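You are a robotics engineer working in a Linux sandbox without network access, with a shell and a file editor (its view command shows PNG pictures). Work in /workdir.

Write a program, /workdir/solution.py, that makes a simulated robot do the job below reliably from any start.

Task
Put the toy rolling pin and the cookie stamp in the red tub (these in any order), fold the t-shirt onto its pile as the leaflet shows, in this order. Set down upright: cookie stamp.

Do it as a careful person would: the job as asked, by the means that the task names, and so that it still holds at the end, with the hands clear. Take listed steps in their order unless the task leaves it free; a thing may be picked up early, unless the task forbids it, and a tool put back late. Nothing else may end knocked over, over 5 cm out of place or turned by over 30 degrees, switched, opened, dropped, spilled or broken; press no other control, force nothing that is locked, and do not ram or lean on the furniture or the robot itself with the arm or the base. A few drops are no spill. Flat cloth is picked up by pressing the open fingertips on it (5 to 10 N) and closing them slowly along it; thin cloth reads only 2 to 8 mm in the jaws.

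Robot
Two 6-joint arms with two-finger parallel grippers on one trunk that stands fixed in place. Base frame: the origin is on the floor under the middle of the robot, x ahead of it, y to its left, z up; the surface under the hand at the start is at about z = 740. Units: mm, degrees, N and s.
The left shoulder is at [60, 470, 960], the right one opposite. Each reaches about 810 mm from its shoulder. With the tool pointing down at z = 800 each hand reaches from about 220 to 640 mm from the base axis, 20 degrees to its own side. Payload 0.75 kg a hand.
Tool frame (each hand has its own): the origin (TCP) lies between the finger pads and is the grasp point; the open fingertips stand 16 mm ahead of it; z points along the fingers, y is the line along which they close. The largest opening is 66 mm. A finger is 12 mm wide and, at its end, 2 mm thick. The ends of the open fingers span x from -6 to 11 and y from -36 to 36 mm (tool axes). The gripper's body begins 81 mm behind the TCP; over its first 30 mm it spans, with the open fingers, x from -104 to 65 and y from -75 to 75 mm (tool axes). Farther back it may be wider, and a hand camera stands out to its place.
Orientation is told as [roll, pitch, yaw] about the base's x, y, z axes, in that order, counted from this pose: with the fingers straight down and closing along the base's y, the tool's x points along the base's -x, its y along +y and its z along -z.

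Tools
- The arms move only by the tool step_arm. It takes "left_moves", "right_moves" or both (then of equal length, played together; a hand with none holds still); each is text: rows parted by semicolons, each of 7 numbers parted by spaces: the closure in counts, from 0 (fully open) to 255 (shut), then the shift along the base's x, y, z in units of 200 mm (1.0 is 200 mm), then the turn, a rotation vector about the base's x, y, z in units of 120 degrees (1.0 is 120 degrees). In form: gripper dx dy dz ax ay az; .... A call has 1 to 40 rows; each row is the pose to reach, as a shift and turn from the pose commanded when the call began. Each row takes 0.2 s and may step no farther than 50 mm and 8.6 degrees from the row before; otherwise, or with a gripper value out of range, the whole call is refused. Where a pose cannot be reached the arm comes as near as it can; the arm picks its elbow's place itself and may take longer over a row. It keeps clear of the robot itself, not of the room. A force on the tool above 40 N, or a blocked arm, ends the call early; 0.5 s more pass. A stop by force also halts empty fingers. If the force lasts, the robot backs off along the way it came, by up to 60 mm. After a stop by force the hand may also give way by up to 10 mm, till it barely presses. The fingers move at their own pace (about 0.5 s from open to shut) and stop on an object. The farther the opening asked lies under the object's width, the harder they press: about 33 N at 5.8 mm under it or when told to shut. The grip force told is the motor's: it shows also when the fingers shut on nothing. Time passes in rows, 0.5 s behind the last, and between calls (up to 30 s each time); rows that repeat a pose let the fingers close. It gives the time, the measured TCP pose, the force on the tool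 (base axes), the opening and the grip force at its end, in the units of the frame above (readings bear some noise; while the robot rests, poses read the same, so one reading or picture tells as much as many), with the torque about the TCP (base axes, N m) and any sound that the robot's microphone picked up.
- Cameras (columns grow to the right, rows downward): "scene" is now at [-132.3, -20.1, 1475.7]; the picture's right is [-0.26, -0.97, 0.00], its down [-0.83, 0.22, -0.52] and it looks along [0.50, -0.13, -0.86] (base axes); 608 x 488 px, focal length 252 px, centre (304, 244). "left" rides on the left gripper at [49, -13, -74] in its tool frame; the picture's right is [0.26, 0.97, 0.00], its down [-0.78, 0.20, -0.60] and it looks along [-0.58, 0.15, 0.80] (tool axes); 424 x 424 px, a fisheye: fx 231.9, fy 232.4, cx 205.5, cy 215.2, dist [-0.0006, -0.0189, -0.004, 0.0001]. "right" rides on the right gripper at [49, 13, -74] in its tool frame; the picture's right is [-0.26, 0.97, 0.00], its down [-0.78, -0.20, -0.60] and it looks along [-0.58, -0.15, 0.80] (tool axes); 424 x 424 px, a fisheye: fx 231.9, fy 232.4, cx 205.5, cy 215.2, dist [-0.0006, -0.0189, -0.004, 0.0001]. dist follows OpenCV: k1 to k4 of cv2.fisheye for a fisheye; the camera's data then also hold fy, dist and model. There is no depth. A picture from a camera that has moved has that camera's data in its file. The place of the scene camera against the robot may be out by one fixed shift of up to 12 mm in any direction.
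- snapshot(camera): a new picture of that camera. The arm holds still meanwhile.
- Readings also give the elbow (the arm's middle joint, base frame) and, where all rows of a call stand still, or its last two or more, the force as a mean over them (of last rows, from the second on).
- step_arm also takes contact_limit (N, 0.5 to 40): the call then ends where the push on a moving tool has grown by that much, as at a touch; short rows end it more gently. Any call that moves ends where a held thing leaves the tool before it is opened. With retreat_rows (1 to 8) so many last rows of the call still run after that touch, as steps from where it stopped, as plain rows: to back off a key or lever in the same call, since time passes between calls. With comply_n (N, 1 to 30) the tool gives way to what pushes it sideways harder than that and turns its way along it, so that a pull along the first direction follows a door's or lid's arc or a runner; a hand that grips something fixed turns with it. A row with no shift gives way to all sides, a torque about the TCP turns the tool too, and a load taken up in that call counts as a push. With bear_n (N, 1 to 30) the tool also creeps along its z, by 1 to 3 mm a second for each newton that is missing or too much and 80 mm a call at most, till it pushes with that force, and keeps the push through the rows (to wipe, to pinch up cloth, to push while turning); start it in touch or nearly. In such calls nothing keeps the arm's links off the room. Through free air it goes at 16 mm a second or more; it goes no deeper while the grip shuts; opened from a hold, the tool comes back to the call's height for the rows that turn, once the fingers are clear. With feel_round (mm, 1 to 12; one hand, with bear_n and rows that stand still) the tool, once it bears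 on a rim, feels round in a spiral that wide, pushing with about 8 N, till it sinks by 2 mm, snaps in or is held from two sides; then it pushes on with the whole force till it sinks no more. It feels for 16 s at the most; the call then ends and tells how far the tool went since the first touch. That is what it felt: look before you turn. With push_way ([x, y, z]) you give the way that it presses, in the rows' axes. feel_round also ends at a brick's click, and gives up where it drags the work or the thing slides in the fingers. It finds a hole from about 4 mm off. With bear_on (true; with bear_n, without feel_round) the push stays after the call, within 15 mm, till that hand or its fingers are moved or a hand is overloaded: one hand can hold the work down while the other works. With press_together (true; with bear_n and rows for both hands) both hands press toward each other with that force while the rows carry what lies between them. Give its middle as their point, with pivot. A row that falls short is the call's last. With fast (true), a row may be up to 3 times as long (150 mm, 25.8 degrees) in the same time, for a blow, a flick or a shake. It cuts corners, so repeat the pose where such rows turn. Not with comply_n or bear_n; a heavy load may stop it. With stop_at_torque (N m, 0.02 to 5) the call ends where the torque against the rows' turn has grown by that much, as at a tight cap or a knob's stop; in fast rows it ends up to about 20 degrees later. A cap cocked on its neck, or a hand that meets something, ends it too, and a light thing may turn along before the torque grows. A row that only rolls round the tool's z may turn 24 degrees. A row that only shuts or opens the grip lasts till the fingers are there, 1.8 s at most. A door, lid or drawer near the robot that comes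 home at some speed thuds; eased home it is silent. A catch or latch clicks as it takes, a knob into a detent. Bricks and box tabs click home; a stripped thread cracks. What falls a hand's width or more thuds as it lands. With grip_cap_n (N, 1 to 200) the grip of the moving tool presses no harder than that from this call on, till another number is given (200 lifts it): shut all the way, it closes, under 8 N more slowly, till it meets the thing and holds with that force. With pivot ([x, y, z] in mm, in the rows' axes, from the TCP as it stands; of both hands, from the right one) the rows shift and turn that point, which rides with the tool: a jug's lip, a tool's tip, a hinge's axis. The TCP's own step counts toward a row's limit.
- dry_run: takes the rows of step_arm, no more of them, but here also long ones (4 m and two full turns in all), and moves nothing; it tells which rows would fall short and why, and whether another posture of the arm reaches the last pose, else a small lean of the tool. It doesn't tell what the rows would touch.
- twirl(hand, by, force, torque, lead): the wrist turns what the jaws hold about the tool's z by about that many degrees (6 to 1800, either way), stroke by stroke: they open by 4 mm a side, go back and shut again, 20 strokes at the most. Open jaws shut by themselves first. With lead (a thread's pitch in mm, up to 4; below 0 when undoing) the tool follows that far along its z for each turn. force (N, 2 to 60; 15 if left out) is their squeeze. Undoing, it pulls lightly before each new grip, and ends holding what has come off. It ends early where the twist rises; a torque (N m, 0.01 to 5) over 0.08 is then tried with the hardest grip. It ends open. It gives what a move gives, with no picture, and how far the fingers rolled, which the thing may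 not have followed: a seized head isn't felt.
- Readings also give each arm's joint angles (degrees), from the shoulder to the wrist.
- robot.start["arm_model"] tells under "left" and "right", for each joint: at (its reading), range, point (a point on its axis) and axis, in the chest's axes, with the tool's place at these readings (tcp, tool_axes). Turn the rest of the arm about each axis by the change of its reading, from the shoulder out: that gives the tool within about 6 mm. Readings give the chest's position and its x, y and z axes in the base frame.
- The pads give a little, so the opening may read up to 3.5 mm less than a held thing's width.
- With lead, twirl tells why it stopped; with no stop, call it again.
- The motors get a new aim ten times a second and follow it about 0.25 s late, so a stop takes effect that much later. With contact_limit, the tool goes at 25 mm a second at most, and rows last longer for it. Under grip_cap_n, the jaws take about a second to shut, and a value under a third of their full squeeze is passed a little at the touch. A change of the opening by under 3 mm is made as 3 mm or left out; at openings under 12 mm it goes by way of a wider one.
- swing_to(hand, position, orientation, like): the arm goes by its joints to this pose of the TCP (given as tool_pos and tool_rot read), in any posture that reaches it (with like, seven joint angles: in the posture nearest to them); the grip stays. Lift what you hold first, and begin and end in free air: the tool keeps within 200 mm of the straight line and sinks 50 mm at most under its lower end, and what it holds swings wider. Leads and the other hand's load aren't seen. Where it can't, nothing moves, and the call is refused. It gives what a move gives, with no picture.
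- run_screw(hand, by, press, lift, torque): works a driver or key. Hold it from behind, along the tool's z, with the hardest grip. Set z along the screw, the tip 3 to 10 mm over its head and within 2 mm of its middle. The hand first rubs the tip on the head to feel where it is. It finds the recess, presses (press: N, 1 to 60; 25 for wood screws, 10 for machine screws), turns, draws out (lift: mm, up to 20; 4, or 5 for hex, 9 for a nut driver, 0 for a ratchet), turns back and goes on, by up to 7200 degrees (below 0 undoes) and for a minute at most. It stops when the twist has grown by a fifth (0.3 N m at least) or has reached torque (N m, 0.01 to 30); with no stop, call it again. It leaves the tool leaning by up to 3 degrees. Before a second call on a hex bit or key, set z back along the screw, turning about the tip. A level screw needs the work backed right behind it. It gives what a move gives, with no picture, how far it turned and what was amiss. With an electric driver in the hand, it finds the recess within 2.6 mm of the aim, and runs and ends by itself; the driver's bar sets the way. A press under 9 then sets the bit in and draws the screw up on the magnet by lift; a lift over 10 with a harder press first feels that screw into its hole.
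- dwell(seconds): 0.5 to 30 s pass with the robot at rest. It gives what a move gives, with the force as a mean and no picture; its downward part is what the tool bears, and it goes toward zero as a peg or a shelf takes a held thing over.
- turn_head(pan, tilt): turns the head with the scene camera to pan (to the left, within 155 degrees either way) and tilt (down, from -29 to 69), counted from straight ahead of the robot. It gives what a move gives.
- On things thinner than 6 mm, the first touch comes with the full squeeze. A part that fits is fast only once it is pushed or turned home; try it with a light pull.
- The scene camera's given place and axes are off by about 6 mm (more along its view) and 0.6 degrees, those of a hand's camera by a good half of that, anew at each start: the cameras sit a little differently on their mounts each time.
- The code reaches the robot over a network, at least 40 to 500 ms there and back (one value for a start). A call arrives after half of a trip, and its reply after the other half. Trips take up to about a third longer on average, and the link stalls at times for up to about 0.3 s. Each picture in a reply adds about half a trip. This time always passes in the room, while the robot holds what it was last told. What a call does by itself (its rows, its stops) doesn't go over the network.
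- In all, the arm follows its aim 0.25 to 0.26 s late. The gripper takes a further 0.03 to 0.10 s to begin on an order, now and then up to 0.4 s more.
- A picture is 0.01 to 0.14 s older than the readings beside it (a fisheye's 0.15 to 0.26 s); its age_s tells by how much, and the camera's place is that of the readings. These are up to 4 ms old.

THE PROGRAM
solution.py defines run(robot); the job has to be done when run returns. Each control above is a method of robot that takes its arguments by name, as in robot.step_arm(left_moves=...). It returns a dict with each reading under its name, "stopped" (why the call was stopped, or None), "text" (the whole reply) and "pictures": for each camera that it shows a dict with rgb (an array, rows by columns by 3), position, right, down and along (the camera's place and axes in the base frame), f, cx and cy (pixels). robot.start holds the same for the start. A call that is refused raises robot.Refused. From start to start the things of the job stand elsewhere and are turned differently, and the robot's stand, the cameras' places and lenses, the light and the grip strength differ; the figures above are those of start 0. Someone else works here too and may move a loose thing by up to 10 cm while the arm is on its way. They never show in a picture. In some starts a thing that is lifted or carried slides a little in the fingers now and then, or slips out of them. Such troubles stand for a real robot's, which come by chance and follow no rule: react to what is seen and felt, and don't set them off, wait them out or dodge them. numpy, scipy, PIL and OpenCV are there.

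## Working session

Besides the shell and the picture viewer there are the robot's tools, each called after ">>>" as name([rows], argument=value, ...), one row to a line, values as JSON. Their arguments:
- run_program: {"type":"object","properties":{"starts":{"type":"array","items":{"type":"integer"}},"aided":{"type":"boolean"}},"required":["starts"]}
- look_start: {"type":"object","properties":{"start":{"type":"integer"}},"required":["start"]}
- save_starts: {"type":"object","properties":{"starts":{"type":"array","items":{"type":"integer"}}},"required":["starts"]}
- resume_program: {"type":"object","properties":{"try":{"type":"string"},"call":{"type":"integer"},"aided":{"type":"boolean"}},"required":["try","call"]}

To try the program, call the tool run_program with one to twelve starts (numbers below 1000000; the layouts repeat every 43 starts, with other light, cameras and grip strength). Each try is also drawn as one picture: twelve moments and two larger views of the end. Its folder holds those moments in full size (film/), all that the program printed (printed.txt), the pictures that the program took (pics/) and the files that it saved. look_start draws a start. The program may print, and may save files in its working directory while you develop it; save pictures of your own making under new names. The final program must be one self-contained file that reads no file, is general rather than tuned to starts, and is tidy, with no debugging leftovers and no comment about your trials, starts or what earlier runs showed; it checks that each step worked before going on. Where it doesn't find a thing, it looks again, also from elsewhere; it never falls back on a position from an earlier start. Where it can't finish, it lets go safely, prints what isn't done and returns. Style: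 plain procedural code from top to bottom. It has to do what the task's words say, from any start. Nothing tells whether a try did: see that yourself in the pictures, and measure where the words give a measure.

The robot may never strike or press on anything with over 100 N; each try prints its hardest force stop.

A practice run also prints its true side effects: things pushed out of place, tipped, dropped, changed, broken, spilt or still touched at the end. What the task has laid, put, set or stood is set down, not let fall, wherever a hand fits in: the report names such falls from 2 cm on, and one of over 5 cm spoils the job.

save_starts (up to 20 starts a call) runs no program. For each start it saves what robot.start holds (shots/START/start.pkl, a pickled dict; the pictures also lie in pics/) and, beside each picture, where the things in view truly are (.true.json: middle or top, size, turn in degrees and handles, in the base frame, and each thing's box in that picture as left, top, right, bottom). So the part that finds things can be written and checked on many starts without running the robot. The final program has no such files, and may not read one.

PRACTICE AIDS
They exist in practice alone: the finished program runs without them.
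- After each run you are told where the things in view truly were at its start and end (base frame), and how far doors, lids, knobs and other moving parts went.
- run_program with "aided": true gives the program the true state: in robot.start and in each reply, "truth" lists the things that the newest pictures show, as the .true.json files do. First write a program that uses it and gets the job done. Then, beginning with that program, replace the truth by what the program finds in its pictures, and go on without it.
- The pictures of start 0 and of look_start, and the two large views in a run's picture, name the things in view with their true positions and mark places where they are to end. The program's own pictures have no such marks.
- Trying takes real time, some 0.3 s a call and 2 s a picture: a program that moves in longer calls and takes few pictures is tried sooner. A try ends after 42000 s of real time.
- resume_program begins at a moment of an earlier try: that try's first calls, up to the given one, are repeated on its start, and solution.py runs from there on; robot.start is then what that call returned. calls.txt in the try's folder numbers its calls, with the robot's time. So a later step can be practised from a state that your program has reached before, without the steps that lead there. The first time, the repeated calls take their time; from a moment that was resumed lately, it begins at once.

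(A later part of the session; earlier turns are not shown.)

>>> run_program(starts=[11], aided=true)

```text
start 11: the program ran to its end; ended at 76 s after 34 calls; force stops 0; side effects: bake brownie broken; bake brownie was pushed out of place; picture: runs/029_start11/film.png
truly, at the start (base frame, mm): toy rolling pin middle [354.0, 167.0, 756.0], turned -96.0 degrees; kid tub top [555.0, 160.0, 744.0], turned -90.0 degrees; cookie stamp middle [430.0, 37.0, 771.0], turned -104.0 degrees; teal t-shirt middle [555.0, -189.0, 742.0], its own corners (two of the hem, then the upper outer ends) [[337.0, -57.0, 742.0], [364.0, -357.0, 743.0], [676.0, -410.0, 743.0], [635.0, 49.0, 743.0]], the middle of its top edge [734.0, -174.0, 742.0], 100% lying open; red tub middle [555.0, 160.0, 762.0], turned -90.0 degrees
truly, at the end (base frame, mm): toy rolling pin middle [354.0, 167.0, 756.0], turned -96.0 degrees; kid tub top [555.0, 160.0, 744.0], turned -90.0 degrees; cookie stamp middle [430.0, 37.0, 771.0], turned -104.0 degrees; teal t-shirt middle [481.0, -301.0, 743.0], its own corners (two of the hem, then the upper outer ends) [[290.0, -223.0, 691.0], [324.0, -440.0, 742.0], [629.0, -435.0, 758.0], [514.0, -65.0, 741.0]], the middle of its top edge [658.0, -261.0, 742.0], 87% lying open; folded yellow t-shirt middle [421.0, -566.0, 770.0], turned -66.0 degrees; hexagon cake middle [395.0, 560.0, 758.0], turned -90.0 degrees; folded pink t-shirt middle [426.0, -564.0, 750.0], turned -66.0 degrees; jam tart middle [415.0, -765.0, 750.0], turned -90.0 degrees; chocolate brownie middle [509.0, -652.0, 749.0], turned -68.0 degrees; hexagon cake middle [395.0, 650.0, 758.0], turned -90.0 degrees; honey bun middle [415.0, -850.0, 752.0],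 turned -90.0 degrees; low wooden block middle [500.0, 670.0, 753.0], turned -90.0 degrees; cake square middle [505.0, -850.0, 752.0], turned -86.0 degrees; t-shirt leaflet middle [705.0, -652.0, 873.0], turned -90.0 degrees
truly, parts that move: white pastry box inner wall turns from 90 (shut) to 0 (open) degrees: 0 at the start, 0 to 0 on the way, 0 at the end; white pastry box wall top turns from 90 (shut) to 0 (open) degrees: -0 at the start, -0 to -0 on the way, -0 at the end; white pastry box front wall turns from 90 (shut) to 0 (open) degrees: -0 at the start, -0 to -0 on the way, -0 at the end; white pastry box right front ear turns from 90 (shut) to 0 (open) degrees: -0 at the start, -0 to -0 on the way, -0 at the end
```

```bash
cd /workdir; d=$(ls -d runs/*_start11 | tail -1); echo $d; grep -E "^  P|TROUBLE|!|^#.*(topdrag|sidepush)" $d/log.txt | cut -c1-170
```

```text
runs/029_start11
  P 0 [461,-590,768] 7 [460,-576,750] -88 0 [737,762] [454,-583,770] -85 0 [760,781]
#3 7 [5] topdrag r [461,-590,813,97,0,0] e [1,-2,0] F [1,-2,3] w 66.0 q [-17,25,0,102,0,53,-113] 
#4 8 [6] press<topdrag r [461,-590,778,97,0,0] e [1,0,1] F [2,-1,2] w 66.0 q [-16,28,0,104,0,48,-113] 
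#5 10 [11] topdrag r [441,-490,772,117,0,0] e [4,-9,2] F [7,-6,15] w 66.0 q [-4,24,0,113,-1,42,-120] 
#6 11 [12] topdrag r [441,-490,832,117,0,0] e [2,0,-2] F [-2,0,-5] w 66.0 q [-3,17,0,111,0,51,-120] 
  P top +(-20,100) 20 [441,-501,768] 17 [439,-486,750] -78 0 [737,762] [435,-495,770] -76 0 [760,781]
#9 19 [20] sidepush r [442,-370,748,-73,9,-29] e [-2,2,1] F [-2,-1,6] w 66.0 q [30,35,0,107,-37,53,130] 
#10 23 [37] sidepush r [515,-509,748,-93,-1,-30] e [4,-1,1] F [-7,-1,4] w 66.0 q [8,43,0,90,-35,58,122] 
#11 24 [39] sidepush r [516,-484,858,-93,-1,-30] e [-3,0,-2] F [0,0,-3] w 66.0 q [11,31,0,88,-30,72,117] 
  P side back 100 -20 [459,-605,768] -6 [458,-595,750] -100 0 [737,762] [453,-598,770] -97 0 [760,781]
#14 32 [45] sidepush r [466,-731,748,84,1,15] e [5,-3,10] F [0,0,12] w 65.8 q [-38,46,0,76,14,66,-129] 
#15 34 [50] sidepush r [454,-598,748,84,1,15] e [5,-7,6] F [6,-7,8] w 66.0 q [-26,34,0,102,19,48,-123] 
#16 36 [52] sidepush r [451,-622,858,84,1,15] e [-7,8,-14] F [0,0,-4] w 66.0 q [-28,23,0,99,15,64,-120] 
  P side out off15 [454,-524,768] -1 [456,-521,750] -94 0 [737,762] [449,-517,770] -93 0 [760,781]
#19 43 [59] sidepush r [475,-399,748,-91,0,-30] e [-4,2,2] F [-6,-2,6] w 66.0 q [24,40,0,94,-30,62,132] 
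#20 46 [98] sidepush r [448,-530,748,-91,0,-30] e [6,3,2] F [7,3,0] w 66.0 q [7,33,0,109,-40,49,128] 
#21 47 [116] sidepush r [448,-505,858,-91,0,-30] e [-1,-3,-5] F [-1,0,-4] w 66.0 q [10,19,0,108,-33,63,119] 
  P side back off-15 [447,-618,768] -1 [449,-617,750] -94 0 [737,762] [443,-613,770] -93 0 [760,781]
#24 55 [125] sidepush r [501,-744,748,89,0,15] e [-3,-3,10] F [1,-3,12] w 66.0 q [-37,53,0,63,12,73,-131] 
#25 58 [168] sidepush r [514,-573,748,119,-7,13] e [8,-5,9] F [9,-7,10] w 66.0 q [-18,45,0,79,11,65,-142] 
#26 60 [184] sidepush r [526,-595,858,119,-7,13] e [-7,7,-16] F [0,-1,-4] w 66.0 q [-19,38,0,73,10,79,-141] 
  P side out off15 +30 [416,-495,768] 25 [417,-487,750] -65 0 [737,762] [412,-488,770] -65 0 [760,781]
#29 68 [191] topdrag r [416,-495,813,115,0,0] e [0,-1,2] F [1,0,2] w 66.0 q [-4,15,0,118,0,47,-118] 
#30 69 [195] press<topdrag r [416,-495,778,115,0,0] e [0,1,0] F [-1,1,10] w 66.0 q [-4,20,0,119,0,40,-118] 
#31 72 [217] topdrag r [436,-595,781,85,0,0] e [-4,7,-3] F [-7,4,5] w 66.0 q [-18,25,0,110,0,45,-103] 
#32 73 [219] topdrag r [436,-595,841,85,0,0] e [3,2,-2] F [0,0,-5] w 66.0 q [-18,18,0,107,0,54,-103] 
  P top (20,-100) -30 [425,-572,768] 27 [426,-564,750] -66 0 [737,762] [421,-566,770] -66 0 [760,781]
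```

```bash
cd /workdir; wc -l src/*.py; cat src/a_base.py
```

```text
  254 src/a_base.py
  135 src/b_vision.py
  139 src/c_toys.py
  282 src/d_shirt.py
   11 src/e_run.py
  100 src/z_dev.py
  921 total
"""Put the rolling pin and the cookie stamp in the red tub, then fold the t-shirt onto its pile.

Lengths are in mm, angles in degrees, forces in N, all in the robot's base frame.
"""
from types import SimpleNamespace

import cv2
import numpy as np
from scipy.spatial.transform import Rotation

HANDS = ("left", "right")
SHOULDER = {"left": np.array([60.0, 470, 960]), "right": np.array([60.0, -470, 960])}
PARKED = {"left": (300, 440, 980), "right": (300, -620, 980)}
UPPER_ARM, FOREARM, WRIST_TO_TCP, TCP_TO_TIPS = 306, 300, 200, 16
FINGERS_DOWN = np.diag([-1.0, 1, -1])
UP = np.array([0, 0, 1.0])
OPEN = 66

TABLE = 740
CLOTH = TABLE + 2
PILE_TOP = TABLE + 41
TUB_FLOOR = TABLE + 4
TUB_RIM = TABLE + 45

state = SimpleNamespace()


class Trouble(Exception):
    """A step did not work and cannot be put right."""


# ---------------------------------------------------------------- geometry

def unit(angle):
    return np.array([np.cos(np.radians(angle)), np.sin(np.radians(angle)), 0])


def heading(vector):
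    return np.degrees(np.arctan2(vector[1], vector[0]))


def span(vector):
    """Length of the level part of a vector."""
    return np.hypot(vector[0], vector[1])


def wrap(angle, period=360):
    return (angle + period / 2) % period - period / 2


def at(point, z):
    return np.array([point[0], point[1], z], float)


def turn(rotation_vector):
    return Rotation.from_rotvec(rotation_vector, degrees=True).as_matrix()


def turn_between(first, second):
    return Rotation.from_matrix(second @ first.T).as_rotvec(degrees=True)


def bearing(hand, point):
    return heading(point[:3] - SHOULDER[hand])


def reach(hand, point):
    return span(point[:3] - SHOULDER[hand])


# ---------------------------------------------------------------- arms
# A pose is [x, y, z, yaw, lean x, lean y, opening]: where the fingertips are, how the hand is
# turned about the vertical, which way and how far the fingers point out of it, and the jaws' gap.

def way(point=None, yaw=None, lean=None, opening=None):
    """A waypoint; what is left out stays as it was."""
    pose = np.full(7, np.nan)
    if point is not None:
        pose[:3] = point
    if yaw is not None:
        pose[3] = yaw
    if lean is not None:
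        pose[4:6] = np.broadcast_to(lean, 3)[:2]
    if opening is not None:
        pose[6] = opening
    return pose


def tool_frame(pose):
    axes = turn([pose[5], -pose[4], 0]) @ turn(pose[3] * UP) @ FINGERS_DOWN
    return pose[:3] - TCP_TO_TIPS * axes[:, 2], axes


def read_pose(hand):
    axes = Rotation.from_euler("xyz", state.reply[hand + "_tool_rot"], degrees=True).as_matrix() @ FINGERS_DOWN
    fingers = axes[:, 2]
    lean = np.degrees(np.arccos(np.clip(-fingers[2], -1, 1))) * unit(heading(fingers))
    level = turn([lean[1], -lean[0], 0]).T @ axes @ FINGERS_DOWN
    tips = state.reply[hand + "_tool_pos"] + TCP_TO_TIPS * fingers
    outward = bearing(hand, tips)
    return way(tips, outward + wrap(heading(level[:, 0]) - outward), lean, gap(hand))


def gap(hand):
    return state.reply[hand + "_gripper_width"]


def here(hand):
    """Where the fingertips were last sent."""
    return state.pose[hand][:3].copy()


def slack(hand, pose):
    """How far inside its reach the wrist is at this pose."""
    tilt = np.radians(span(pose[4:6]))
    fingers = np.sin(tilt) * unit(heading(pose[4:6])) - np.cos(tilt) * UP
    wrist = pose[:3] - (WRIST_TO_TCP + TCP_TO_TIPS) * fingers - SHOULDER[hand]
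    stretched = 593 - np.linalg.norm(wrist)
    lowered = 298 - np.hypot(max(span(wrist) - 301, 0), wrist[2] - 54)
    return min(stretched, lowered) if wrist[2] < 92 else stretched


def lean_to_reach(hand, pose):
    """The further outward lean that brings a pose within reach, or nearest to it."""
    outward = unit(bearing(hand, pose))[:2]
    limit = np.clip(55 + 0.4 * (pose[2] - TABLE - 20), 55, 84)
    best, most = 0, -np.inf
    for extra in range(88):
        leaning = pose.copy()
        leaning[4:6] += extra * outward
        if most >= 0 or span(leaning[4:6]) > limit:
            break
        room = slack(hand, leaning)
        if room > most:
            best, most = extra, room
    return best


def arm_angles(hand, pose):
    """Swing, upper arm elevation and elbow bend at this pose, and the wrist's level reach."""
    tcp, axes = tool_frame(pose)
    wrist = tcp - WRIST_TO_TCP * axes[:, 2] - SHOULDER[hand]
    out, length = span(wrist), min(np.linalg.norm(wrist), UPPER_ARM + FOREARM - 0.1)
    upper = np.arctan2(wrist[2], out) + np.arccos((UPPER_ARM**2 + length**2 - FOREARM**2) / (2 * UPPER_ARM * length))
    fore = np.arctan2(wrist[2] - UPPER_ARM * np.sin(upper), out - UPPER_ARM * np.cos(upper))
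    return np.array([heading(wrist), np.degrees(upper), np.degrees(upper - fore)]), out


def aim(hand, pose, drag):
    """The tool frame to ask for so that the soft joints settle at this pose.

    drag tells for each big joint, from -1 to 1, which way it last moved against its friction.
    """
    tcp, axes = tool_frame(pose)
    (swing, upper, _), out = arm_angles(hand, pose)
    load = out / 500
    lead = np.array([0, 1.5 * load, -0.35]) + drag * np.array([0.15, 0.55 + 0.65 * load, 0.45])
    shoulder, hinge = SHOULDER[hand], unit(swing - 90)
    elbow = shoulder + UPPER_ARM * (np.cos(np.radians(upper)) * unit(swing) + np.sin(np.radians(upper)) * UP)
    for pivot, rotation in ((elbow, -lead[2] * hinge), (shoulder, lead[1] * hinge), (shoulder, lead[0] * UP)):
        tcp, axes = pivot + turn(rotation) @ (tcp - pivot), turn(rotation) @ axes
    return tcp, axes


def resync(hand):
    """Take the hand's reading as its pose, as after a stop."""
    state.pose[hand][:6] = read_pose(hand)[:6]
    state.sent[hand] = aim(hand, state.pose[hand], state.drag[hand] / 2)


def row_text(frames):
    """step_arm rows that lead from the first (tcp, axes, opening) through the others."""
    start, start_axes, _ = frames[0]
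    rows = []
    for tcp, axes, opening in frames[1:]:
        numbers = np.r_[(tcp - start) / 200, turn_between(start_axes, axes) / 120]
        rows.append(" ".join([str(round(255 * (1 - opening / OPEN)))] + [f"{n:.5f}" for n in numbers]))
    return ";".join(rows)


def play(poses, touching, pressing):
    """Send one list of poses a hand, in step; false if the arms were stopped on the way."""
    frames = {hand: [(*state.sent[hand], 0)] for hand in poses}
    for together in zip(*poses.values()):
        steps = {}
        for hand, pose in zip(poses, together):
            if not pressing:
                moved = arm_angles(hand, pose)[0] - arm_angles(hand, state.pose[hand])[0]
                state.drag[hand] = np.clip(state.drag[hand] + moved / 0.3, -1, 1)
            state.pose[hand] = pose.copy()
            tcp, axes = aim(hand, pose, state.drag[hand])
            steps[hand] = tcp - frames[hand][-1][0], turn_between(frames[hand][-1][1], axes)
        parts = 1 + int(max(max(np.linalg.norm(d) / 49.5, np.linalg.norm(r) / 8.5) for d, r in steps.values()))
        for hand, (shift, rotation) in steps.items():
            for _ in range(parts):
                tcp, axes, _ = frames[hand][-1]
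                frames[hand].append((tcp + shift / parts, turn(rotation / parts) @ axes, state.pose[hand][6]))
    for first in range(0, len(next(iter(frames.values()))) - 1, 40):
        moves = {hand + "_moves": row_text(frames[hand][first:first + 41]) for hand in poses}
        state.reply = state.robot.step_arm(**moves)
        if state.reply["stopped"] or "out of reach" in state.reply["text"]:
            for hand in poses:
                resync(hand)
            return False
    for hand in poses:
        tcp, axes, _ = frames[hand][-1]
        state.sent[hand] = tcp + (0 if touching or pressing else read_pose(hand)[:3] - here(hand)), axes
    return True


def move(ways, step=40, touching=False, pressing=False):
    """Lead the hands through their waypoints together, leaning outward where reach calls for it.

    In free air the error that is left is made up for in the next move; touching and pressing
    moves keep theirs, since it is what pushes.
    """
    legs, fine = len(next(iter(ways.values()))), 12
    ticks = np.arange(legs * fine + 1)
    tracks, cost = {}, np.full(legs * fine, 1e-6)
    for hand, waypoints in ways.items():
        keys = [state.pose[hand]]
        for waypoint in waypoints:
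            keys.append(np.where(np.isnan(waypoint), keys[-1], waypoint))
        track = np.stack([np.interp(ticks, ticks[::fine], column) for column in np.transpose(keys)], 1)
        needed = np.array([0] + [lean_to_reach(hand, pose) for pose in track[1:]], float)
        gone = np.r_[0, np.cumsum(np.linalg.norm(np.diff(track[:, :3], axis=0), axis=1))]
        eased = np.max(needed - 0.3 * np.abs(gone[:, None] - gone), 1)
        eased = np.minimum(eased, np.minimum(0.6 * gone, needed[-1] + 0.6 * (gone[-1] - gone)))
        for pose, extra in zip(track, np.maximum(needed, eased)):
            pose[4:6] += extra * unit(bearing(hand, pose))[:2]
        frames = [tool_frame(pose) for pose in track]
        for i, ((tcp, axes), (next_tcp, next_axes)) in enumerate(zip(frames, frames[1:])):
            cost[i] = max(cost[i], np.linalg.norm(next_tcp - tcp) / step, np.linalg.norm(turn_between(axes, next_axes)) / 8)
        tracks[hand] = track
    stops = []
    for leg in range(legs):
        spent = np.r_[0, np.cumsum(cost[leg * fine:(leg + 1) * fine])]
        rows = max(1, int(np.ceil(spent[-1] - 0.02)))
        stops += list(leg * fine + np.interp(np.arange(1, rows + 1) / rows * spent[-1], spent, ticks[:fine + 1]))
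    poses = {hand: np.stack([np.interp(stops, ticks, column) for column in track.T], 1) for hand, track in tracks.items()}
    return play(poses, touching, pressing)


def go(hand, point=None, yaw=None, lean=None, opening=None, **how):
    return move({hand: [way(point, yaw, lean, opening)]}, **how)


def park(*hands):
    """Raise the hands and take them out of the head camera's view of the table."""
    away = [hand for hand in hands if np.linalg.norm(here(hand) - PARKED[hand]) > 1]
    if away:
        move({hand: [way(at(here(hand), max(here(hand)[2], TABLE + 130))), way(PARKED[hand], 0, 0)] for hand in away}, step=48)
```

```bash
cd /workdir; cat src/b_vision.py
```

```text
# ---------------------------------------------------------------- seeing
# A shape is a list of point sets about a thing's own origin: convex solids, or a flat outline and its holes.

def lathe(*rings):
    """Convex solid about the z axis through these (radius, z) rings."""
    return np.array([radius * unit(angle) + z * UP for radius, z in rings for angle in range(0, 360, 20)])


def rounded_box(length, width, radius, z):
    corners = [np.sign(unit(angle)) * (length / 2 - radius, width / 2 - radius, 0) + radius * unit(angle)
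               for angle in np.arange(7.5, 360, 15)]
    return np.array(corners) + z * UP


def mirrored(*half):
    """Flat outline that is symmetric about its x axis."""
    return [np.array([(x, y, 0) for x, y in half] + [(x, -y, 0) for x, y in half[::-1]], float)]


ONTO_SIDE = turn([0, 90, 0]).T
TUB = [np.vstack([rounded_box(210, 115, 20, 0), rounded_box(196, 101, 16, TABLE - TUB_RIM)])]
PIN = [lathe((16, -47), (16, 47)) @ ONTO_SIDE, lathe((8, -80), (8, 80)) @ ONTO_SIDE]
STAMP = [lathe((25, -31), (25, -22), (17, -4)), lathe((8, -4), (8, 10)), lathe((8, 8), (13.5, 14), (13.5, 24), (8, 31))]
SHIRT = mirrored((0, 150), (240, 150), (222, 187), (307, 230), (400, 52), (385, 0))
PILE = mirrored((-98, 20), (-93, 72), (-78, 87), (64, 88), (78, 74), (84, 58), (94, 50))
# Cross-sections of a finger in the tool's frame, a little too large: z, least x, most x, thickness.
FINGER = ((20, -9, 13, 5), (0, -13, 17, 12), (-20, -17, 21, 22), (-40, -22, 28, 38), (-55, -28, 34, 52), (-70, -34, 38, 58))


def channels(camera):
    return cv2.split(cv2.GaussianBlur(camera["rgb"].astype(np.float32), (0, 0), 0.6))


def redness(camera):
    red, green, blue = channels(camera)
    return np.clip(red - 2 * green + blue, 25, 80)


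def paleness(camera):
    """High on the toys' light wood."""
    red, green, blue = channels(camera)
    return np.clip(green - blue - 0.35 * np.abs(red - green) + 0.1 * green, 0, 80)


def yellowness(camera):
    red, green, blue = channels(camera)
    return np.clip((np.minimum(red, green) - blue - 0.5 * np.abs(red - green)) / (green + 20), 0.15, 0.35)


def tealness(camera):
    """1 on the shirt, -1 on the table and about 0 on the grey robot."""
    red, green, _ = channels(camera)
    return np.clip(10 * (green - red) / (green + red + 20), -1, 1)


def pixels(camera, points):
    offset = points - camera["position"]
    x, y, depth = offset @ camera["right"], offset @ camera["down"], offset @ camera["along"]
    off_axis = np.hypot(x, y) + 1e-9
    angle = np.arctan2(off_axis, depth)
    if camera.get("model") == "fisheye":
        bent = angle * (1 + sum(k * angle ** (2 * i + 2) for i, k in enumerate(camera["dist"])))
    else:
        bent = np.tan(np.minimum(angle, 1.3))
    scale = np.where(angle < 1.3, bent, 10) / off_axis
    return camera["cx"] + camera["f"] * scale * x, camera["cy"] + camera.get("fy", camera["f"]) * scale * y


def look(name):
    """A new picture; its "clear" mask leaves out the hand's own fingers and the lens's dark rim."""
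    camera = dict(state.robot.snapshot(camera=name)["pictures"][name])
    hidden = np.zeros(camera["rgb"].shape[:2], np.uint8)
    if name in HANDS:
        tcp, axes = tool_frame(read_pose(name))
        for side in -1, 1:
            sections = [[(x, side * (gap(name) / 2 + y), z) for x in (back, front) for y in (-3, thick)]
                        for z, back, front, thick in FINGER]
            for section, following in zip(sections, sections[1:]):
                corners = np.stack(pixels(camera, tcp + np.array(section + following) @ axes.T), 1)
                cv2.fillConvexPoly(hidden, cv2.convexHull(corners.astype(np.int32)), 1)
        hidden |= cv2.dilate((cv2.blur(camera["rgb"].max(2), (5, 5)) < 14).astype(np.uint8), np.ones((15, 15)))
    camera["clear"] = np.pad(1.0 - hidden[3:-3, 3:-3], 3).astype(np.float32)
    return camera


def plan_view(camera, image, centre, half, grain):
    """The image laid onto the level plane through centre; rows run along x, columns along y."""
    offsets = np.arange(-half, half + 1) * grain
    x, y = np.meshgrid(offsets, offsets, indexing="ij")
    column, row = pixels(camera, centre + np.stack([x, y, 0 * x], -1))
    return cv2.remap(image, column.astype(np.float32), row.astype(np.float32), cv2.INTER_LINEAR)


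def silhouette(camera, shape, place, yaw, half, grain):
    """The shape as this camera sees it, in the plan view through its place."""
    eye, mask = np.asarray(camera["position"]), np.zeros((2 * half + 1, 2 * half + 1), np.uint8)
    for part in shape:
        points = place + part @ turn(yaw * UP).T
        points = eye + (points - eye) * (place[2] - eye[2]) / (points[:, 2:] - eye[2])
        corners = np.round(8 * ((points - place)[:, 1::-1] / grain + half)).astype(np.int32)
        solid = np.ptp(part[:, 2]) > 1
        cv2.fillPoly(mask, [cv2.convexHull(corners) if solid else corners], int(solid or part is shape[0]), shift=3)
    return mask.astype(np.float32)


def match(camera, image, shape, place, yaw, shift, twist, radius, blur=4):
    """Find the shape's outline among the image's edges, within shift and twist of a guess.

    Only what is in clear view within radius of the shape's origin counts. Gives the place, the
    yaw and how well the image agrees there, from -1 to 1.
    """
    coarse = np.clip(radius / 40, 2, 6)
    for grain, yaw_step in ((coarse, 2 * np.degrees(coarse / radius)), (coarse / 2.5, 0.4 * np.degrees(coarse / radius))):
        half, room = int(radius / grain), int(np.ceil(shift / grain))
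        view = plan_view(camera, image, place, half + room, grain)
        clear = cv2.erode(plan_view(camera, camera["clear"], place, half + room, grain), np.ones((3, 3))) > 0.99
        edges = np.dstack(np.gradient(view)) * clear[..., None]
        disc = np.hypot(*np.mgrid[-half:half + 1, -half:half + 1]) <= half
        closeness = 1 - 0.08 * (np.hypot(*np.mgrid[-room:room + 1, -room:room + 1]) * grain / max(shift, 30)) ** 2
        turns, best = int(twist / yaw_step + 0.5), -np.inf
        for angle in yaw + yaw_step * np.arange(-turns, turns + 1):
            soft = cv2.GaussianBlur(silhouette(camera, shape, place, angle, half, grain), (0, 0), max(blur / grain, 1))
            score = cv2.matchTemplate(edges, np.dstack(np.gradient(soft)) * disc[..., None], cv2.TM_CCORR) * closeness
            if score.max() > best:
                best, found = score.max(), (np.unravel_index(score.argmax(), score.shape), angle, soft)
        (row, column), yaw, soft = found
        place = place + grain * np.array([row - room, column - room, 0])
        shift, twist = 3 * grain, min(twist, yaw_step)
    window = np.s_[row:row + 2 * half + 1, column:column + 2 * half + 1]
    band = (np.abs(soft - 0.5) < 0.49) & disc
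    seen, wanted = view[window][band & clear[window]], soft[band & clear[window]]
    fit = np.corrcoef(seen, wanted)[0, 1] if seen.size > 0.2 * band.sum() and seen.std() > 1e-4 else 0
    return SimpleNamespace(place=place, yaw=yaw, fit=fit)
```

```bash
cd /workdir; cat src/c_toys.py
```

```text
# ---------------------------------------------------------------- toys
# middle, grip and carry are heights over the toy's foot and the table; spot is its place in the tub.

TOYS = {
    "cookie stamp": SimpleNamespace(shape=STAMP, middle=31, grip=34, carry=56, width=29, radius=70, twist=0, spot=(-64, 16, 0)),
    "rolling pin": SimpleNamespace(shape=PIN, middle=16, grip=7, carry=78, width=31, radius=100, twist=90, spot=(4, -15, 4)),
}
PADS_BEHIND_TIPS = 7
GRIP_LEAN = 13
GOOD_FIT = 0.6


def search(what, finder):
    """What finder makes of the head camera's picture, trying other head poses while it is unsure."""
    park(*HANDS)
    for pan, tilt in (None, None), (-15, 50), (5, 55), (-35, 55), (-15, 62):
        if pan is not None:
            state.reply = state.robot.turn_head(pan=pan, tilt=tilt)
        found = finder(look("scene"))
        if found is not None and found.fit > GOOD_FIT:
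            return found
    raise Trouble(f"the {what} is not to be seen")


def find_tub():
    return search("red tub", lambda camera: match(camera, redness(camera), TUB, at((500, 150), TUB_RIM), 0, 300, 90, 150))


def find_toy(name, tub):
    toy, middle = TOYS[name], at(tub.place - (60, 60, 0), TABLE + TOYS[name].middle)
    return search(name, lambda camera: match(camera, paleness(camera), toy.shape, middle, 0, 240, toy.twist, toy.radius))


def holds(toy):
    return -10 < gap("left") - toy.width < 5


def close_on(toy):
    """Shut the jaws and tell whether the toy is between them."""
    closing = [way(opening=toy.width + 8), way(opening=toy.width - 2), way(opening=0), way()]
    if not move({"left": closing}, touching=True):
        move({"left": closing[2:]}, touching=True)
    return holds(toy)


def pick(toy, found, opening):
    """Look at the toy from close by, grip it and tell whether it is in the jaws."""
    for _ in range(3):
        outward = bearing("left", found.place)
        yaw = outward + 20 + wrap(found.yaw - outward - 20, 180) if toy.twist else outward
        grip = found.place + (toy.grip - toy.middle) * UP
        over = grip + 50 * UP - 15 * unit(yaw)
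        move({"left": [way(at(over, TABLE + 130), yaw, 10 * unit(yaw), opening), way(over)]})
        camera = look("left")
        seen = match(camera, paleness(camera), toy.shape, found.place, found.yaw, 45, toy.twist / 4, toy.radius)
        if seen.fit < GOOD_FIT:
            return False
        moved, found = span(seen.place - found.place), seen
        if moved < 20:
            break
    yaw += wrap(found.yaw - yaw, 180) if toy.twist else 0
    grip = at(found.place + PADS_BEHIND_TIPS * unit(yaw), grip[2])
    if move({"left": [way(grip + 40 * UP, yaw, GRIP_LEAN * unit(yaw)), way(grip)]}, step=20) and close_on(toy):
        return True
    move({"left": [way(opening=opening), way(), way(here("left") + 80 * UP)]})
    return False


def spot_in(tub, toy):
    along, across, yaw = toy.spot
    return at(tub.place + along * unit(tub.yaw) + across * unit(tub.yaw + 90), TUB_FLOOR + toy.middle), tub.yaw + yaw


def set_in_tub(toy, tub):
    """Carry the held toy to the tub and set it down there; false if that did not work."""
    height = TABLE + toy.carry + toy.grip
    for _ in range(3):
        spot, yaw = spot_in(tub, toy)
        yaw = yaw if toy.twist else bearing("left", spot)
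        lifted = way(at(here("left"), height), 0.75 * state.pose["left"][3] + 0.25 * yaw)
        move({"left": [lifted, way(at(spot, height), yaw, GRIP_LEAN * unit(yaw))]}, step=30)
        if not holds(toy):
            return False
        camera = look("left")
        still, moved = (match(camera, redness(camera), TUB, tub.place, tub.yaw, shift, twist, 150) for shift, twist in ((12, 4), (130, 40)))
        if moved.fit < max(still.fit + 0.2, GOOD_FIT) or span(moved.place - tub.place) < 25:
            break
        tub = moved
    spot += PADS_BEHIND_TIPS * unit(yaw)
    for share in 0, 0.2, 0.4:
        low = at(spot + share * (tub.place - spot), TUB_FLOOR + toy.grip - 2)
        arrived = move({"left": [way(at(low, height), yaw, GRIP_LEAN * unit(yaw)), way(low + 12 * UP)]}, step=15)
        arrived = arrived and go("left", low, step=5, touching=True)
        if arrived or not holds(toy):
            break
    arrived = arrived and holds(toy)
    move({"left": [way(opening=toy.width + 11), way(), way(at(here("left"), TUB_RIM + 50))]}, step=25)
    return arrived


def look_in_tub():
    """The tub as the empty hand sees it, and the toys in it, each with how far it is from its spot."""
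    tub = find_tub()
    for _ in range(3):
        over = at(tub.place - 55 * unit(tub.yaw), TUB_RIM + 60)
        move({"left": [way(over + 50 * UP, tub.yaw, 0, OPEN), way(over)]})
        camera, expected = look("left"), tub
        tub = match(camera, redness(camera), TUB, tub.place, tub.yaw, 130, 30, 150)
        if tub.fit < GOOD_FIT:
            tub = find_tub()
        elif span(tub.place - expected.place) < 35:
            break
    inside = {}
    for name, toy in TOYS.items():
        spot, yaw = spot_in(tub, toy)
        seen = match(camera, paleness(camera), toy.shape, spot, yaw, 50, toy.twist / 4, toy.radius)
        seen.astray = abs((seen.place - spot) @ unit(tub.yaw))
        if toy.twist and seen.astray > 22:
            seen.place[2] += (TUB_RIM - TUB_FLOOR) / 2
        if seen.fit > GOOD_FIT:
            inside[name] = seen
    return tub, inside


def put_toys_in_tub():
    done = set()
    for _ in range(9):
        tub, inside = look_in_tub()
        done = {name for name in done if name in inside and inside[name].astray < 22}
        if len(done) == len(TOYS):
            return tub
        name = next(name for name in TOYS if name not in done)
        toy = TOYS[name]
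        found, opening = (inside[name], toy.width + 14) if name in inside else (find_toy(name, tub), 58)
        if pick(toy, found, opening) and set_in_tub(toy, tub):
            done.add(name)
    raise Trouble("the toys could not be set in the tub")
```

```bash
cd /workdir; cat src/d_shirt.py
```

```text
# ---------------------------------------------------------------- cloth

P = dict(rev=208, sh=(355, 90), sy=22, w4=56, in4=14, back=76, lean=48, past=15, wm=48, inset=22)


def trace_shirt(camera, z):
    """The outline of the largest teal patch on the table, and those of the print in it."""
    middle, half, grain = at((450, -200), z), 400, 1.5
    patch = (plan_view(camera, tealness(camera), middle, half, grain) > 0.5).astype(np.uint8)
    contours, family = cv2.findContours(patch, cv2.RETR_CCOMP, cv2.CHAIN_APPROX_NONE)
    if not contours:
        return None
    areas = [cv2.contourArea(contour) * grain**2 for contour in contours]
    largest = np.argmax(areas)
    chosen = [largest] + [i for i, parent in enumerate(family[0, :, 3]) if parent == largest and areas[i] > 300]
    outlines = [middle + state.bias + grain * np.c_[contours[i][:, 0, ::-1] - half, np.zeros(len(contours[i]))] for i in chosen]
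    return SimpleNamespace(outlines=outlines, points=outlines[0], fit=areas[largest] / 25000)


def shirt_outlines(z):
    return search("t-shirt", lambda camera: trace_shirt(camera, z)).outlines


def farthest(points, direction):
    height = points @ direction / np.linalg.norm(direction)
    return points[height > height.max() - 1.5].mean(0)


def edge(points, along, outward, start, end):
    """Middle and heading of the outline's outward side between two shares of its length."""
    length, out = points @ along, points @ outward
    share = (length - length.min()) / np.ptp(length)
    stretch = (share > start) & (share < end)
    side = stretch & (out > (out[stretch].min() + out[stretch].max()) / 2)
    slope = np.polyfit(length[side], out[side], 1)[0]
    return points[side].mean(0), heading(along + slope * outward)


def flat_shirt(camera, origin, guess, yaw, shift, twist, radius):
    """Where the spread shirt's point origin lies, and which way its collar points."""
    shape = [SHIRT[0] - at(origin, 0)]
    found = match(camera, tealness(camera), shape, at(guess - state.bias, CLOTH + 1), yaw, shift, twist, radius)
    found.place = at(found.place + state.bias, CLOTH)
    found.outlines = [found.place + shape[0] @ turn(found.yaw * UP).T]
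    found.point = lambda u, v: found.place + (u - origin[0]) * unit(found.yaw) + (v - origin[1]) * unit(found.yaw + 90)
    return found


def find_flat_shirt():
    return search("t-shirt", lambda camera: flat_shirt(camera, (200, 0), at((500, -150), 0), 0, 250, 45, 300))


def outward_side(hand, point, yaw):
    """Of the two level directions square to the jaws' travel, the one away from the shoulder."""
    outward = bearing(hand, point)
    return unit(outward + wrap(yaw - outward, 180))


def grip_pose(hand, point, yaw, opening, most_lean):
    """A pose with both fingertips flat on the cloth, turned from yaw only as far as reach needs."""
    to_outward = wrap(bearing(hand, point) - yaw, 180)
    for share in np.linspace(0, 1, 21):
        angle = yaw + share * to_outward
        for lean in range(0, (most_lean if share < 1 else 44) + 1, 2):
            pose = way(at(point, TABLE - 10), angle, lean * outward_side(hand, point, angle), opening)
            if slack(hand, pose) >= 0:
                break
        if slack(hand, pose) >= 0:
            break
    pose[2] = point[2] + 8 * np.sin(np.radians(lean))
    return pose


def hover(grips, outlines):
    """Bring the fingers just over their places and correct these by the cloth's outline seen from there."""
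    move({hand: [pose + np.r_[height * UP, 0, 0, 0, 0] for height in (80, 28 + span(pose[4:6]))]
          for hand, pose in grips.items()}, step=45)
    shifts = []
    for hand, pose in grips.items():
        camera, point = look(hand), at(pose, max(outlines[0][0, 2], CLOTH + 3))
        shape = [(outline - point) * (1, 1, 0) for outline in outlines]
        seen = match(camera, tealness(camera), shape, point, 0, 30, 8, 95 if len(shape) == 1 else 135, blur=5)
        if seen.fit > GOOD_FIT:
            pose[:3] += seen.place - point
            shifts.append(seen.place - point)
    if shifts:
        state.bias += 0.6 * np.mean(shifts, 0)


def press(grips, force):
    """Lower the fingers onto the cloth; gives the points to aim at so that they press with that force."""
    move({hand: [way(pose[:3] + 14 * UP), way(pose[:3] - 5 * UP)] for hand, pose in grips.items()}, step=10, touching=True)
    return {hand: here(hand) - UP * np.clip((force - state.reply[hand + "_wrist_force"][2]) / 0.7, -3, 12) for hand in grips}


def pinch(grips, thickness=2.7):
    """Pinch the cloth through all its plies."""
    open_grips = dict(grips)
    for attempt in range(3):
        low = press(open_grips, 8 + 3 * attempt)
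        closing = ((0, 1), (1.2, 0.75), (0, 0.5), (1.2, 0.25), (0, 0), (-1.2, 0), (-2.4, 0), (-3.6, 0))
        if not move({hand: [way(low[hand] - deeper * UP, opening=share * pose[6]) for deeper, share in closing]
                     for hand, pose in open_grips.items()}, step=12, pressing=True):
            move({hand: [way(opening=0), way(), way()] for hand in open_grips}, pressing=True)
        open_grips = {hand: pose for hand, pose in open_grips.items() if gap(hand) < (thickness if attempt < 1 else 1.4)}
        if not open_grips:
            return
        move({hand: [way(opening=pose[6]), way(), way(pose[:3] + 20 * UP)] for hand, pose in open_grips.items()}, step=20)
    raise Trouble("the t-shirt could not be pinched")


def carry(ways, step):
    move(ways, step)
    if state.reply["stopped"] or min(gap(hand) for hand in ways) < 1:
        raise Trouble("the t-shirt did not stay in the fingers")


def let_go(away, opening=26):
    """Open the jaws and draw the fingers out of the cloth, each hand toward its own side."""
    move({hand: [way(opening=opening), way(here(hand) + 0.5 * UP), way(here(hand) + 12 * side + 12 * UP),
                 way(here(hand) + 20 * side + 48 * UP), way(here(hand) + 20 * side - 40 * unit(bearing(hand, here(hand))) + 115 * UP)]
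          for hand, side in away.items()}, step=25, touching=True)


def slide_within_reach(shirt):
    """Slide the spread shirt leftward under the fingertips if the left hand could not hold its hem well."""
    fold = shirt.point(22, 86)
    shift = np.array([-np.clip(fold[0] - 292, 0, 31), -62 - fold[1], 0])
    if shift[1] < 15:
        return shirt
    spot = shirt.point(36, 122)
    grips = {"left": grip_pose("left", spot, bearing("left", spot), 40, 42)}
    hover(grips, shirt.outlines)
    low, pose = press(grips, 7)["left"], grips["left"]
    move({"left": [way(low), way(low - 4 * UP + 1.1 * shift, pose[3] - 0.12 * shift[1], 0.6 * at(pose[4:6], 0))]}, step=14, pressing=True)
    return find_flat_shirt()


def fold_sides_in(shirt, front):
    """Lift the shirt by one fold line and lay it down to and fro, so that both sides turn to its back."""
    grips = {"left": grip_pose("left", shirt.point(20, 86), shirt.yaw, 40, 25)}
    hover(grips, shirt.outlines)
    pinch(grips)
    hem, shoulder = at(grips["left"], CLOTH), shirt.point(*P["sh"])
    pull = np.clip(1.4 * (reach("right", shoulder) - 650), 0, max(hem[0] - 280, 0)) * unit(heading(hem - shoulder))
    clear = 25 * unit(bearing("left", hem + pull))
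    carry({"left": [way(hem + pull + 14 * UP, lean=clear)]}, step=20)
    shirt = flat_shirt(look("scene"), (337, -60), shirt.point(337, -60) + pull, shirt.yaw, 50, 20, 200)
    grips["right"] = grip_pose("right", shirt.point(*P["sh"]), shirt.yaw + P["sy"], 40, 36)
    hover({"right": grips["right"]}, shirt.outlines)
    pinch({"right": grips["right"]})

    hem, shoulder = read_pose("left")[:3], grips["right"][:3]
    half, first_yaw = span(shoulder - hem) / 2 + 1, heading(shoulder - hem)
    start, aside, left = (hem + shoulder) / 2, unit(first_yaw - 90), unit(90)
    end = at((max(front - 20, 290) + half, -40), CLOTH)
    end[1] -= 0.6 * max(end[0] + half - 640, 0)

    def line(middle, yaw, height, left_lean):
        centre, turned = at(middle, CLOTH + height), yaw - first_yaw
        return (way(centre - half * unit(yaw), grips["left"][3] + turned, left_lean),
                way(centre + half * unit(yaw), grips["right"][3] + turned, 0))

    lift = [line(start + out * aside, first_yaw, height, clear) for out, height in ((0, 40), (30, 160), (40, 270))]
    lay = [line(end - out * left, 0, height, 25 * unit(-70)) for out, height in
           ((25, 335), (40, 300), (P["rev"], 140), (P["rev"] - 50, 115), (105, 75), (50, 40), (0, 18))]
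    for lines in lift + lay[:1], lay[1:]:
        carry(dict(zip(HANDS, zip(*lines))), step=26)
    let_go({hand: left for hand in HANDS})


def measure_strip():
    outlines = shirt_outlines(CLOTH + 10)
    outline = outlines[0]
    (left, left_yaw), (right, right_yaw) = (edge(outline, unit(0), unit(side), 0.1, 0.8) for side in (90, -90))
    yaw = (left_yaw + right_yaw) / 2
    along, across = unit(yaw), unit(yaw + 90)
    level = (outline @ along).min() + np.ptp(outline @ along) / 2 - 4
    middle = (left + right) / 2
    note("half", yaw, (left - right) @ across, np.ptp(outline @ along), left, right, len(outlines))
    return SimpleNamespace(outlines=outlines, yaw=yaw, along=along, across=across, width=(left - right) @ across,
                           middle=at(middle + (level - middle @ along) * along, CLOTH + 2), length=np.ptp(outline @ along))


def leaning_grip(point, yaw, lean, opening):
    return way(point + 8 * np.sin(np.radians(lean)) * UP, yaw, lean * unit(yaw), opening)


def fold_in_half(front, chest_up=False):
    """Lift the strip by its middle and lay it down chest first, the hem on the collar."""
    strip = measure_strip()
    along, side = strip.along, (strip.width / 2 - P["inset"]) * strip.across
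    grips = {"left": leaning_grip(strip.middle + side, strip.yaw - 90, 40, 44), "right": leaning_grip(strip.middle - side, strip.yaw + 90, P.get("rl", 28), 44)}
    hover(grips, strip.outlines)
    pinch(grips)
    middle = at((grips["left"] + grips["right"]) / 2, CLOTH)
    end, back = (at((350, -110), CLOTH), along) if chest_up else (at((max(front + 175, 470), -110), CLOTH), -along)

    def both(centre, height):
        return [way(grips[hand][:3] + at(centre - middle, height) + sign * P.get("taut", 3) * strip.across) for hand, sign in zip(HANDS, (1, -1))]

    lines = [both(middle, 40), both(middle + 20 * along, 140), both(middle, 200), both(end + 190 * back, 200)]
    lines += [both(end + out * back, height) for out, height in ((180, 180), (110, 125), (45, 65), (0, 16))]
    carry(dict(zip(HANDS, zip(*lines))), step=P.get("fast", 24))
    let_go({hand: -back for hand in HANDS}, opening=30)


def pat(pile, z):
    ways = []
    for x, y, yaw in (-70, 0, 0), (0, 0, 0), (60, 0, 0):
        point = pile.place + x * unit(pile.yaw) + y * unit(pile.yaw + 90)
        ways += [way(at(point, PILE_TOP + 70), pile.yaw + yaw, 0, 66), way(at(point, PILE_TOP + z)), way(), way(at(point, PILE_TOP + 70))]
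    move({"right": ways}, step=25, touching=True)


def find_pile():
    pile = search("pile", lambda camera: match(camera, yellowness(camera), PILE, at((420, -520), PILE_TOP - 13), 0, 260, 45, 150))
    pile.place = pile.place + state.bias
    return pile


def look_at_pile():
    pile = find_pile()
    near_edge = pile.place - 80 * unit(pile.yaw)
    move({"right": [way(at(near_edge, PILE_TOP + 100), pile.yaw + 90, 0, OPEN), way(at(near_edge, PILE_TOP + 45))]})
    camera = look("right")
    seen = match(camera, yellowness(camera), [PILE[0] + (80, 0, 0)], near_edge, pile.yaw, 35, 0, 130)
    if seen.fit > GOOD_FIT:
        pile.place = pile.place + seen.place - near_edge
    go("right", at(near_edge, PILE_TOP + 100))
    return pile


def lay_on_pile(pile, hang, past):
    forward, yaw = unit(pile.yaw), pile.yaw + 90
    end = at(pile.place - P["back"] * forward + past * unit(yaw), PILE_TOP)
    carry({"right": [way(at(here("right"), PILE_TOP + hang + 30)), way(end + (hang + 5) * forward + (hang + 30) * UP, yaw, P["lean"] * unit(yaw))]}, step=30)
    side_view("hang")
    last = way(end + 18 * UP, yaw, P["lean"] * unit(yaw), 0)
    while arm_angles("right", last)[0][2] > 132:
        last[4:6] -= forward[:2]
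    carry({"right": [way(end + (hang - 5) * forward + hang * UP), way(end + 0.6 * hang * forward + 0.72 * hang * UP),
                     way(end + 0.25 * hang * forward + 0.4 * hang * UP), last]}, step=20)
    point = here("right")
    move({"right": [way(opening=30), way(point + 0.5 * UP), way(point - 8 * forward + 14 * UP), way(point - 10 * forward + 50 * UP), way(point + 110 * UP)]},
         step=25, touching=True)


def turn_over_onto_pile():
    """Lift the packet by its fold and lay it on the pile, collar first, the other side up."""
    outlines = shirt_outlines(CLOTH + 12)
    pile, outline = look_at_pile(), outlines[0]
    fold, fold_yaw = edge(outline, unit(-90), unit(0), 0.15, 0.85)
    along, across = unit(fold_yaw - 90), unit(fold_yaw + 180)
    body = outline[(outline - fold) @ along < 100]
    point = fold + P["in4"] * along + ((body @ across).min() + np.ptp(body @ across) / 2 - fold @ across + P["past"]) * across
    length = np.max((outline - fold) @ along)
    note("packet", fold_yaw, np.ptp(body @ across), length)
    grips = {"right": leaning_grip(at(point, CLOTH + 4), wrap(fold_yaw + 180), P["lean"], P["w4"])}
    hover(grips, outlines[:1])
    pinch(grips, thickness=4.5)
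    carry({"right": [way(at(grips["right"][:3] + out * along, CLOTH + height)) for out, height in ((5, 48), (50, 138), (110, 218))]}, step=25)
    lay_on_pile(pile, length - 14, P["past"])
    return pile


def fold_onto_pile(helped):
    strip = measure_strip()
    pile = look_at_pile()
    grips = {"right": leaning_grip(strip.middle + P["past"] * strip.across, strip.yaw + 90, P["lean"], P["wm"])}
    if helped:
        grips["left"] = leaning_grip(strip.middle + (strip.width / 2 - 16) * strip.across, strip.yaw - 90, 46, 44)
    hover(grips, strip.outlines)
    pinch(grips)
    carry({hand: [way(pose[:3] + height * UP) for height in (40, 215)] for hand, pose in grips.items()}, step=22)
    if helped:
        point = here("left")
        move({"left": [way(opening=30), way(point + 0.5 * UP), way(point + 30 * strip.across + 30 * UP), way(point + 130 * strip.across + 50 * UP)]}, step=30)
    lay_on_pile(pile, strip.length / 2 - 16, P["past"])
    return pile
```

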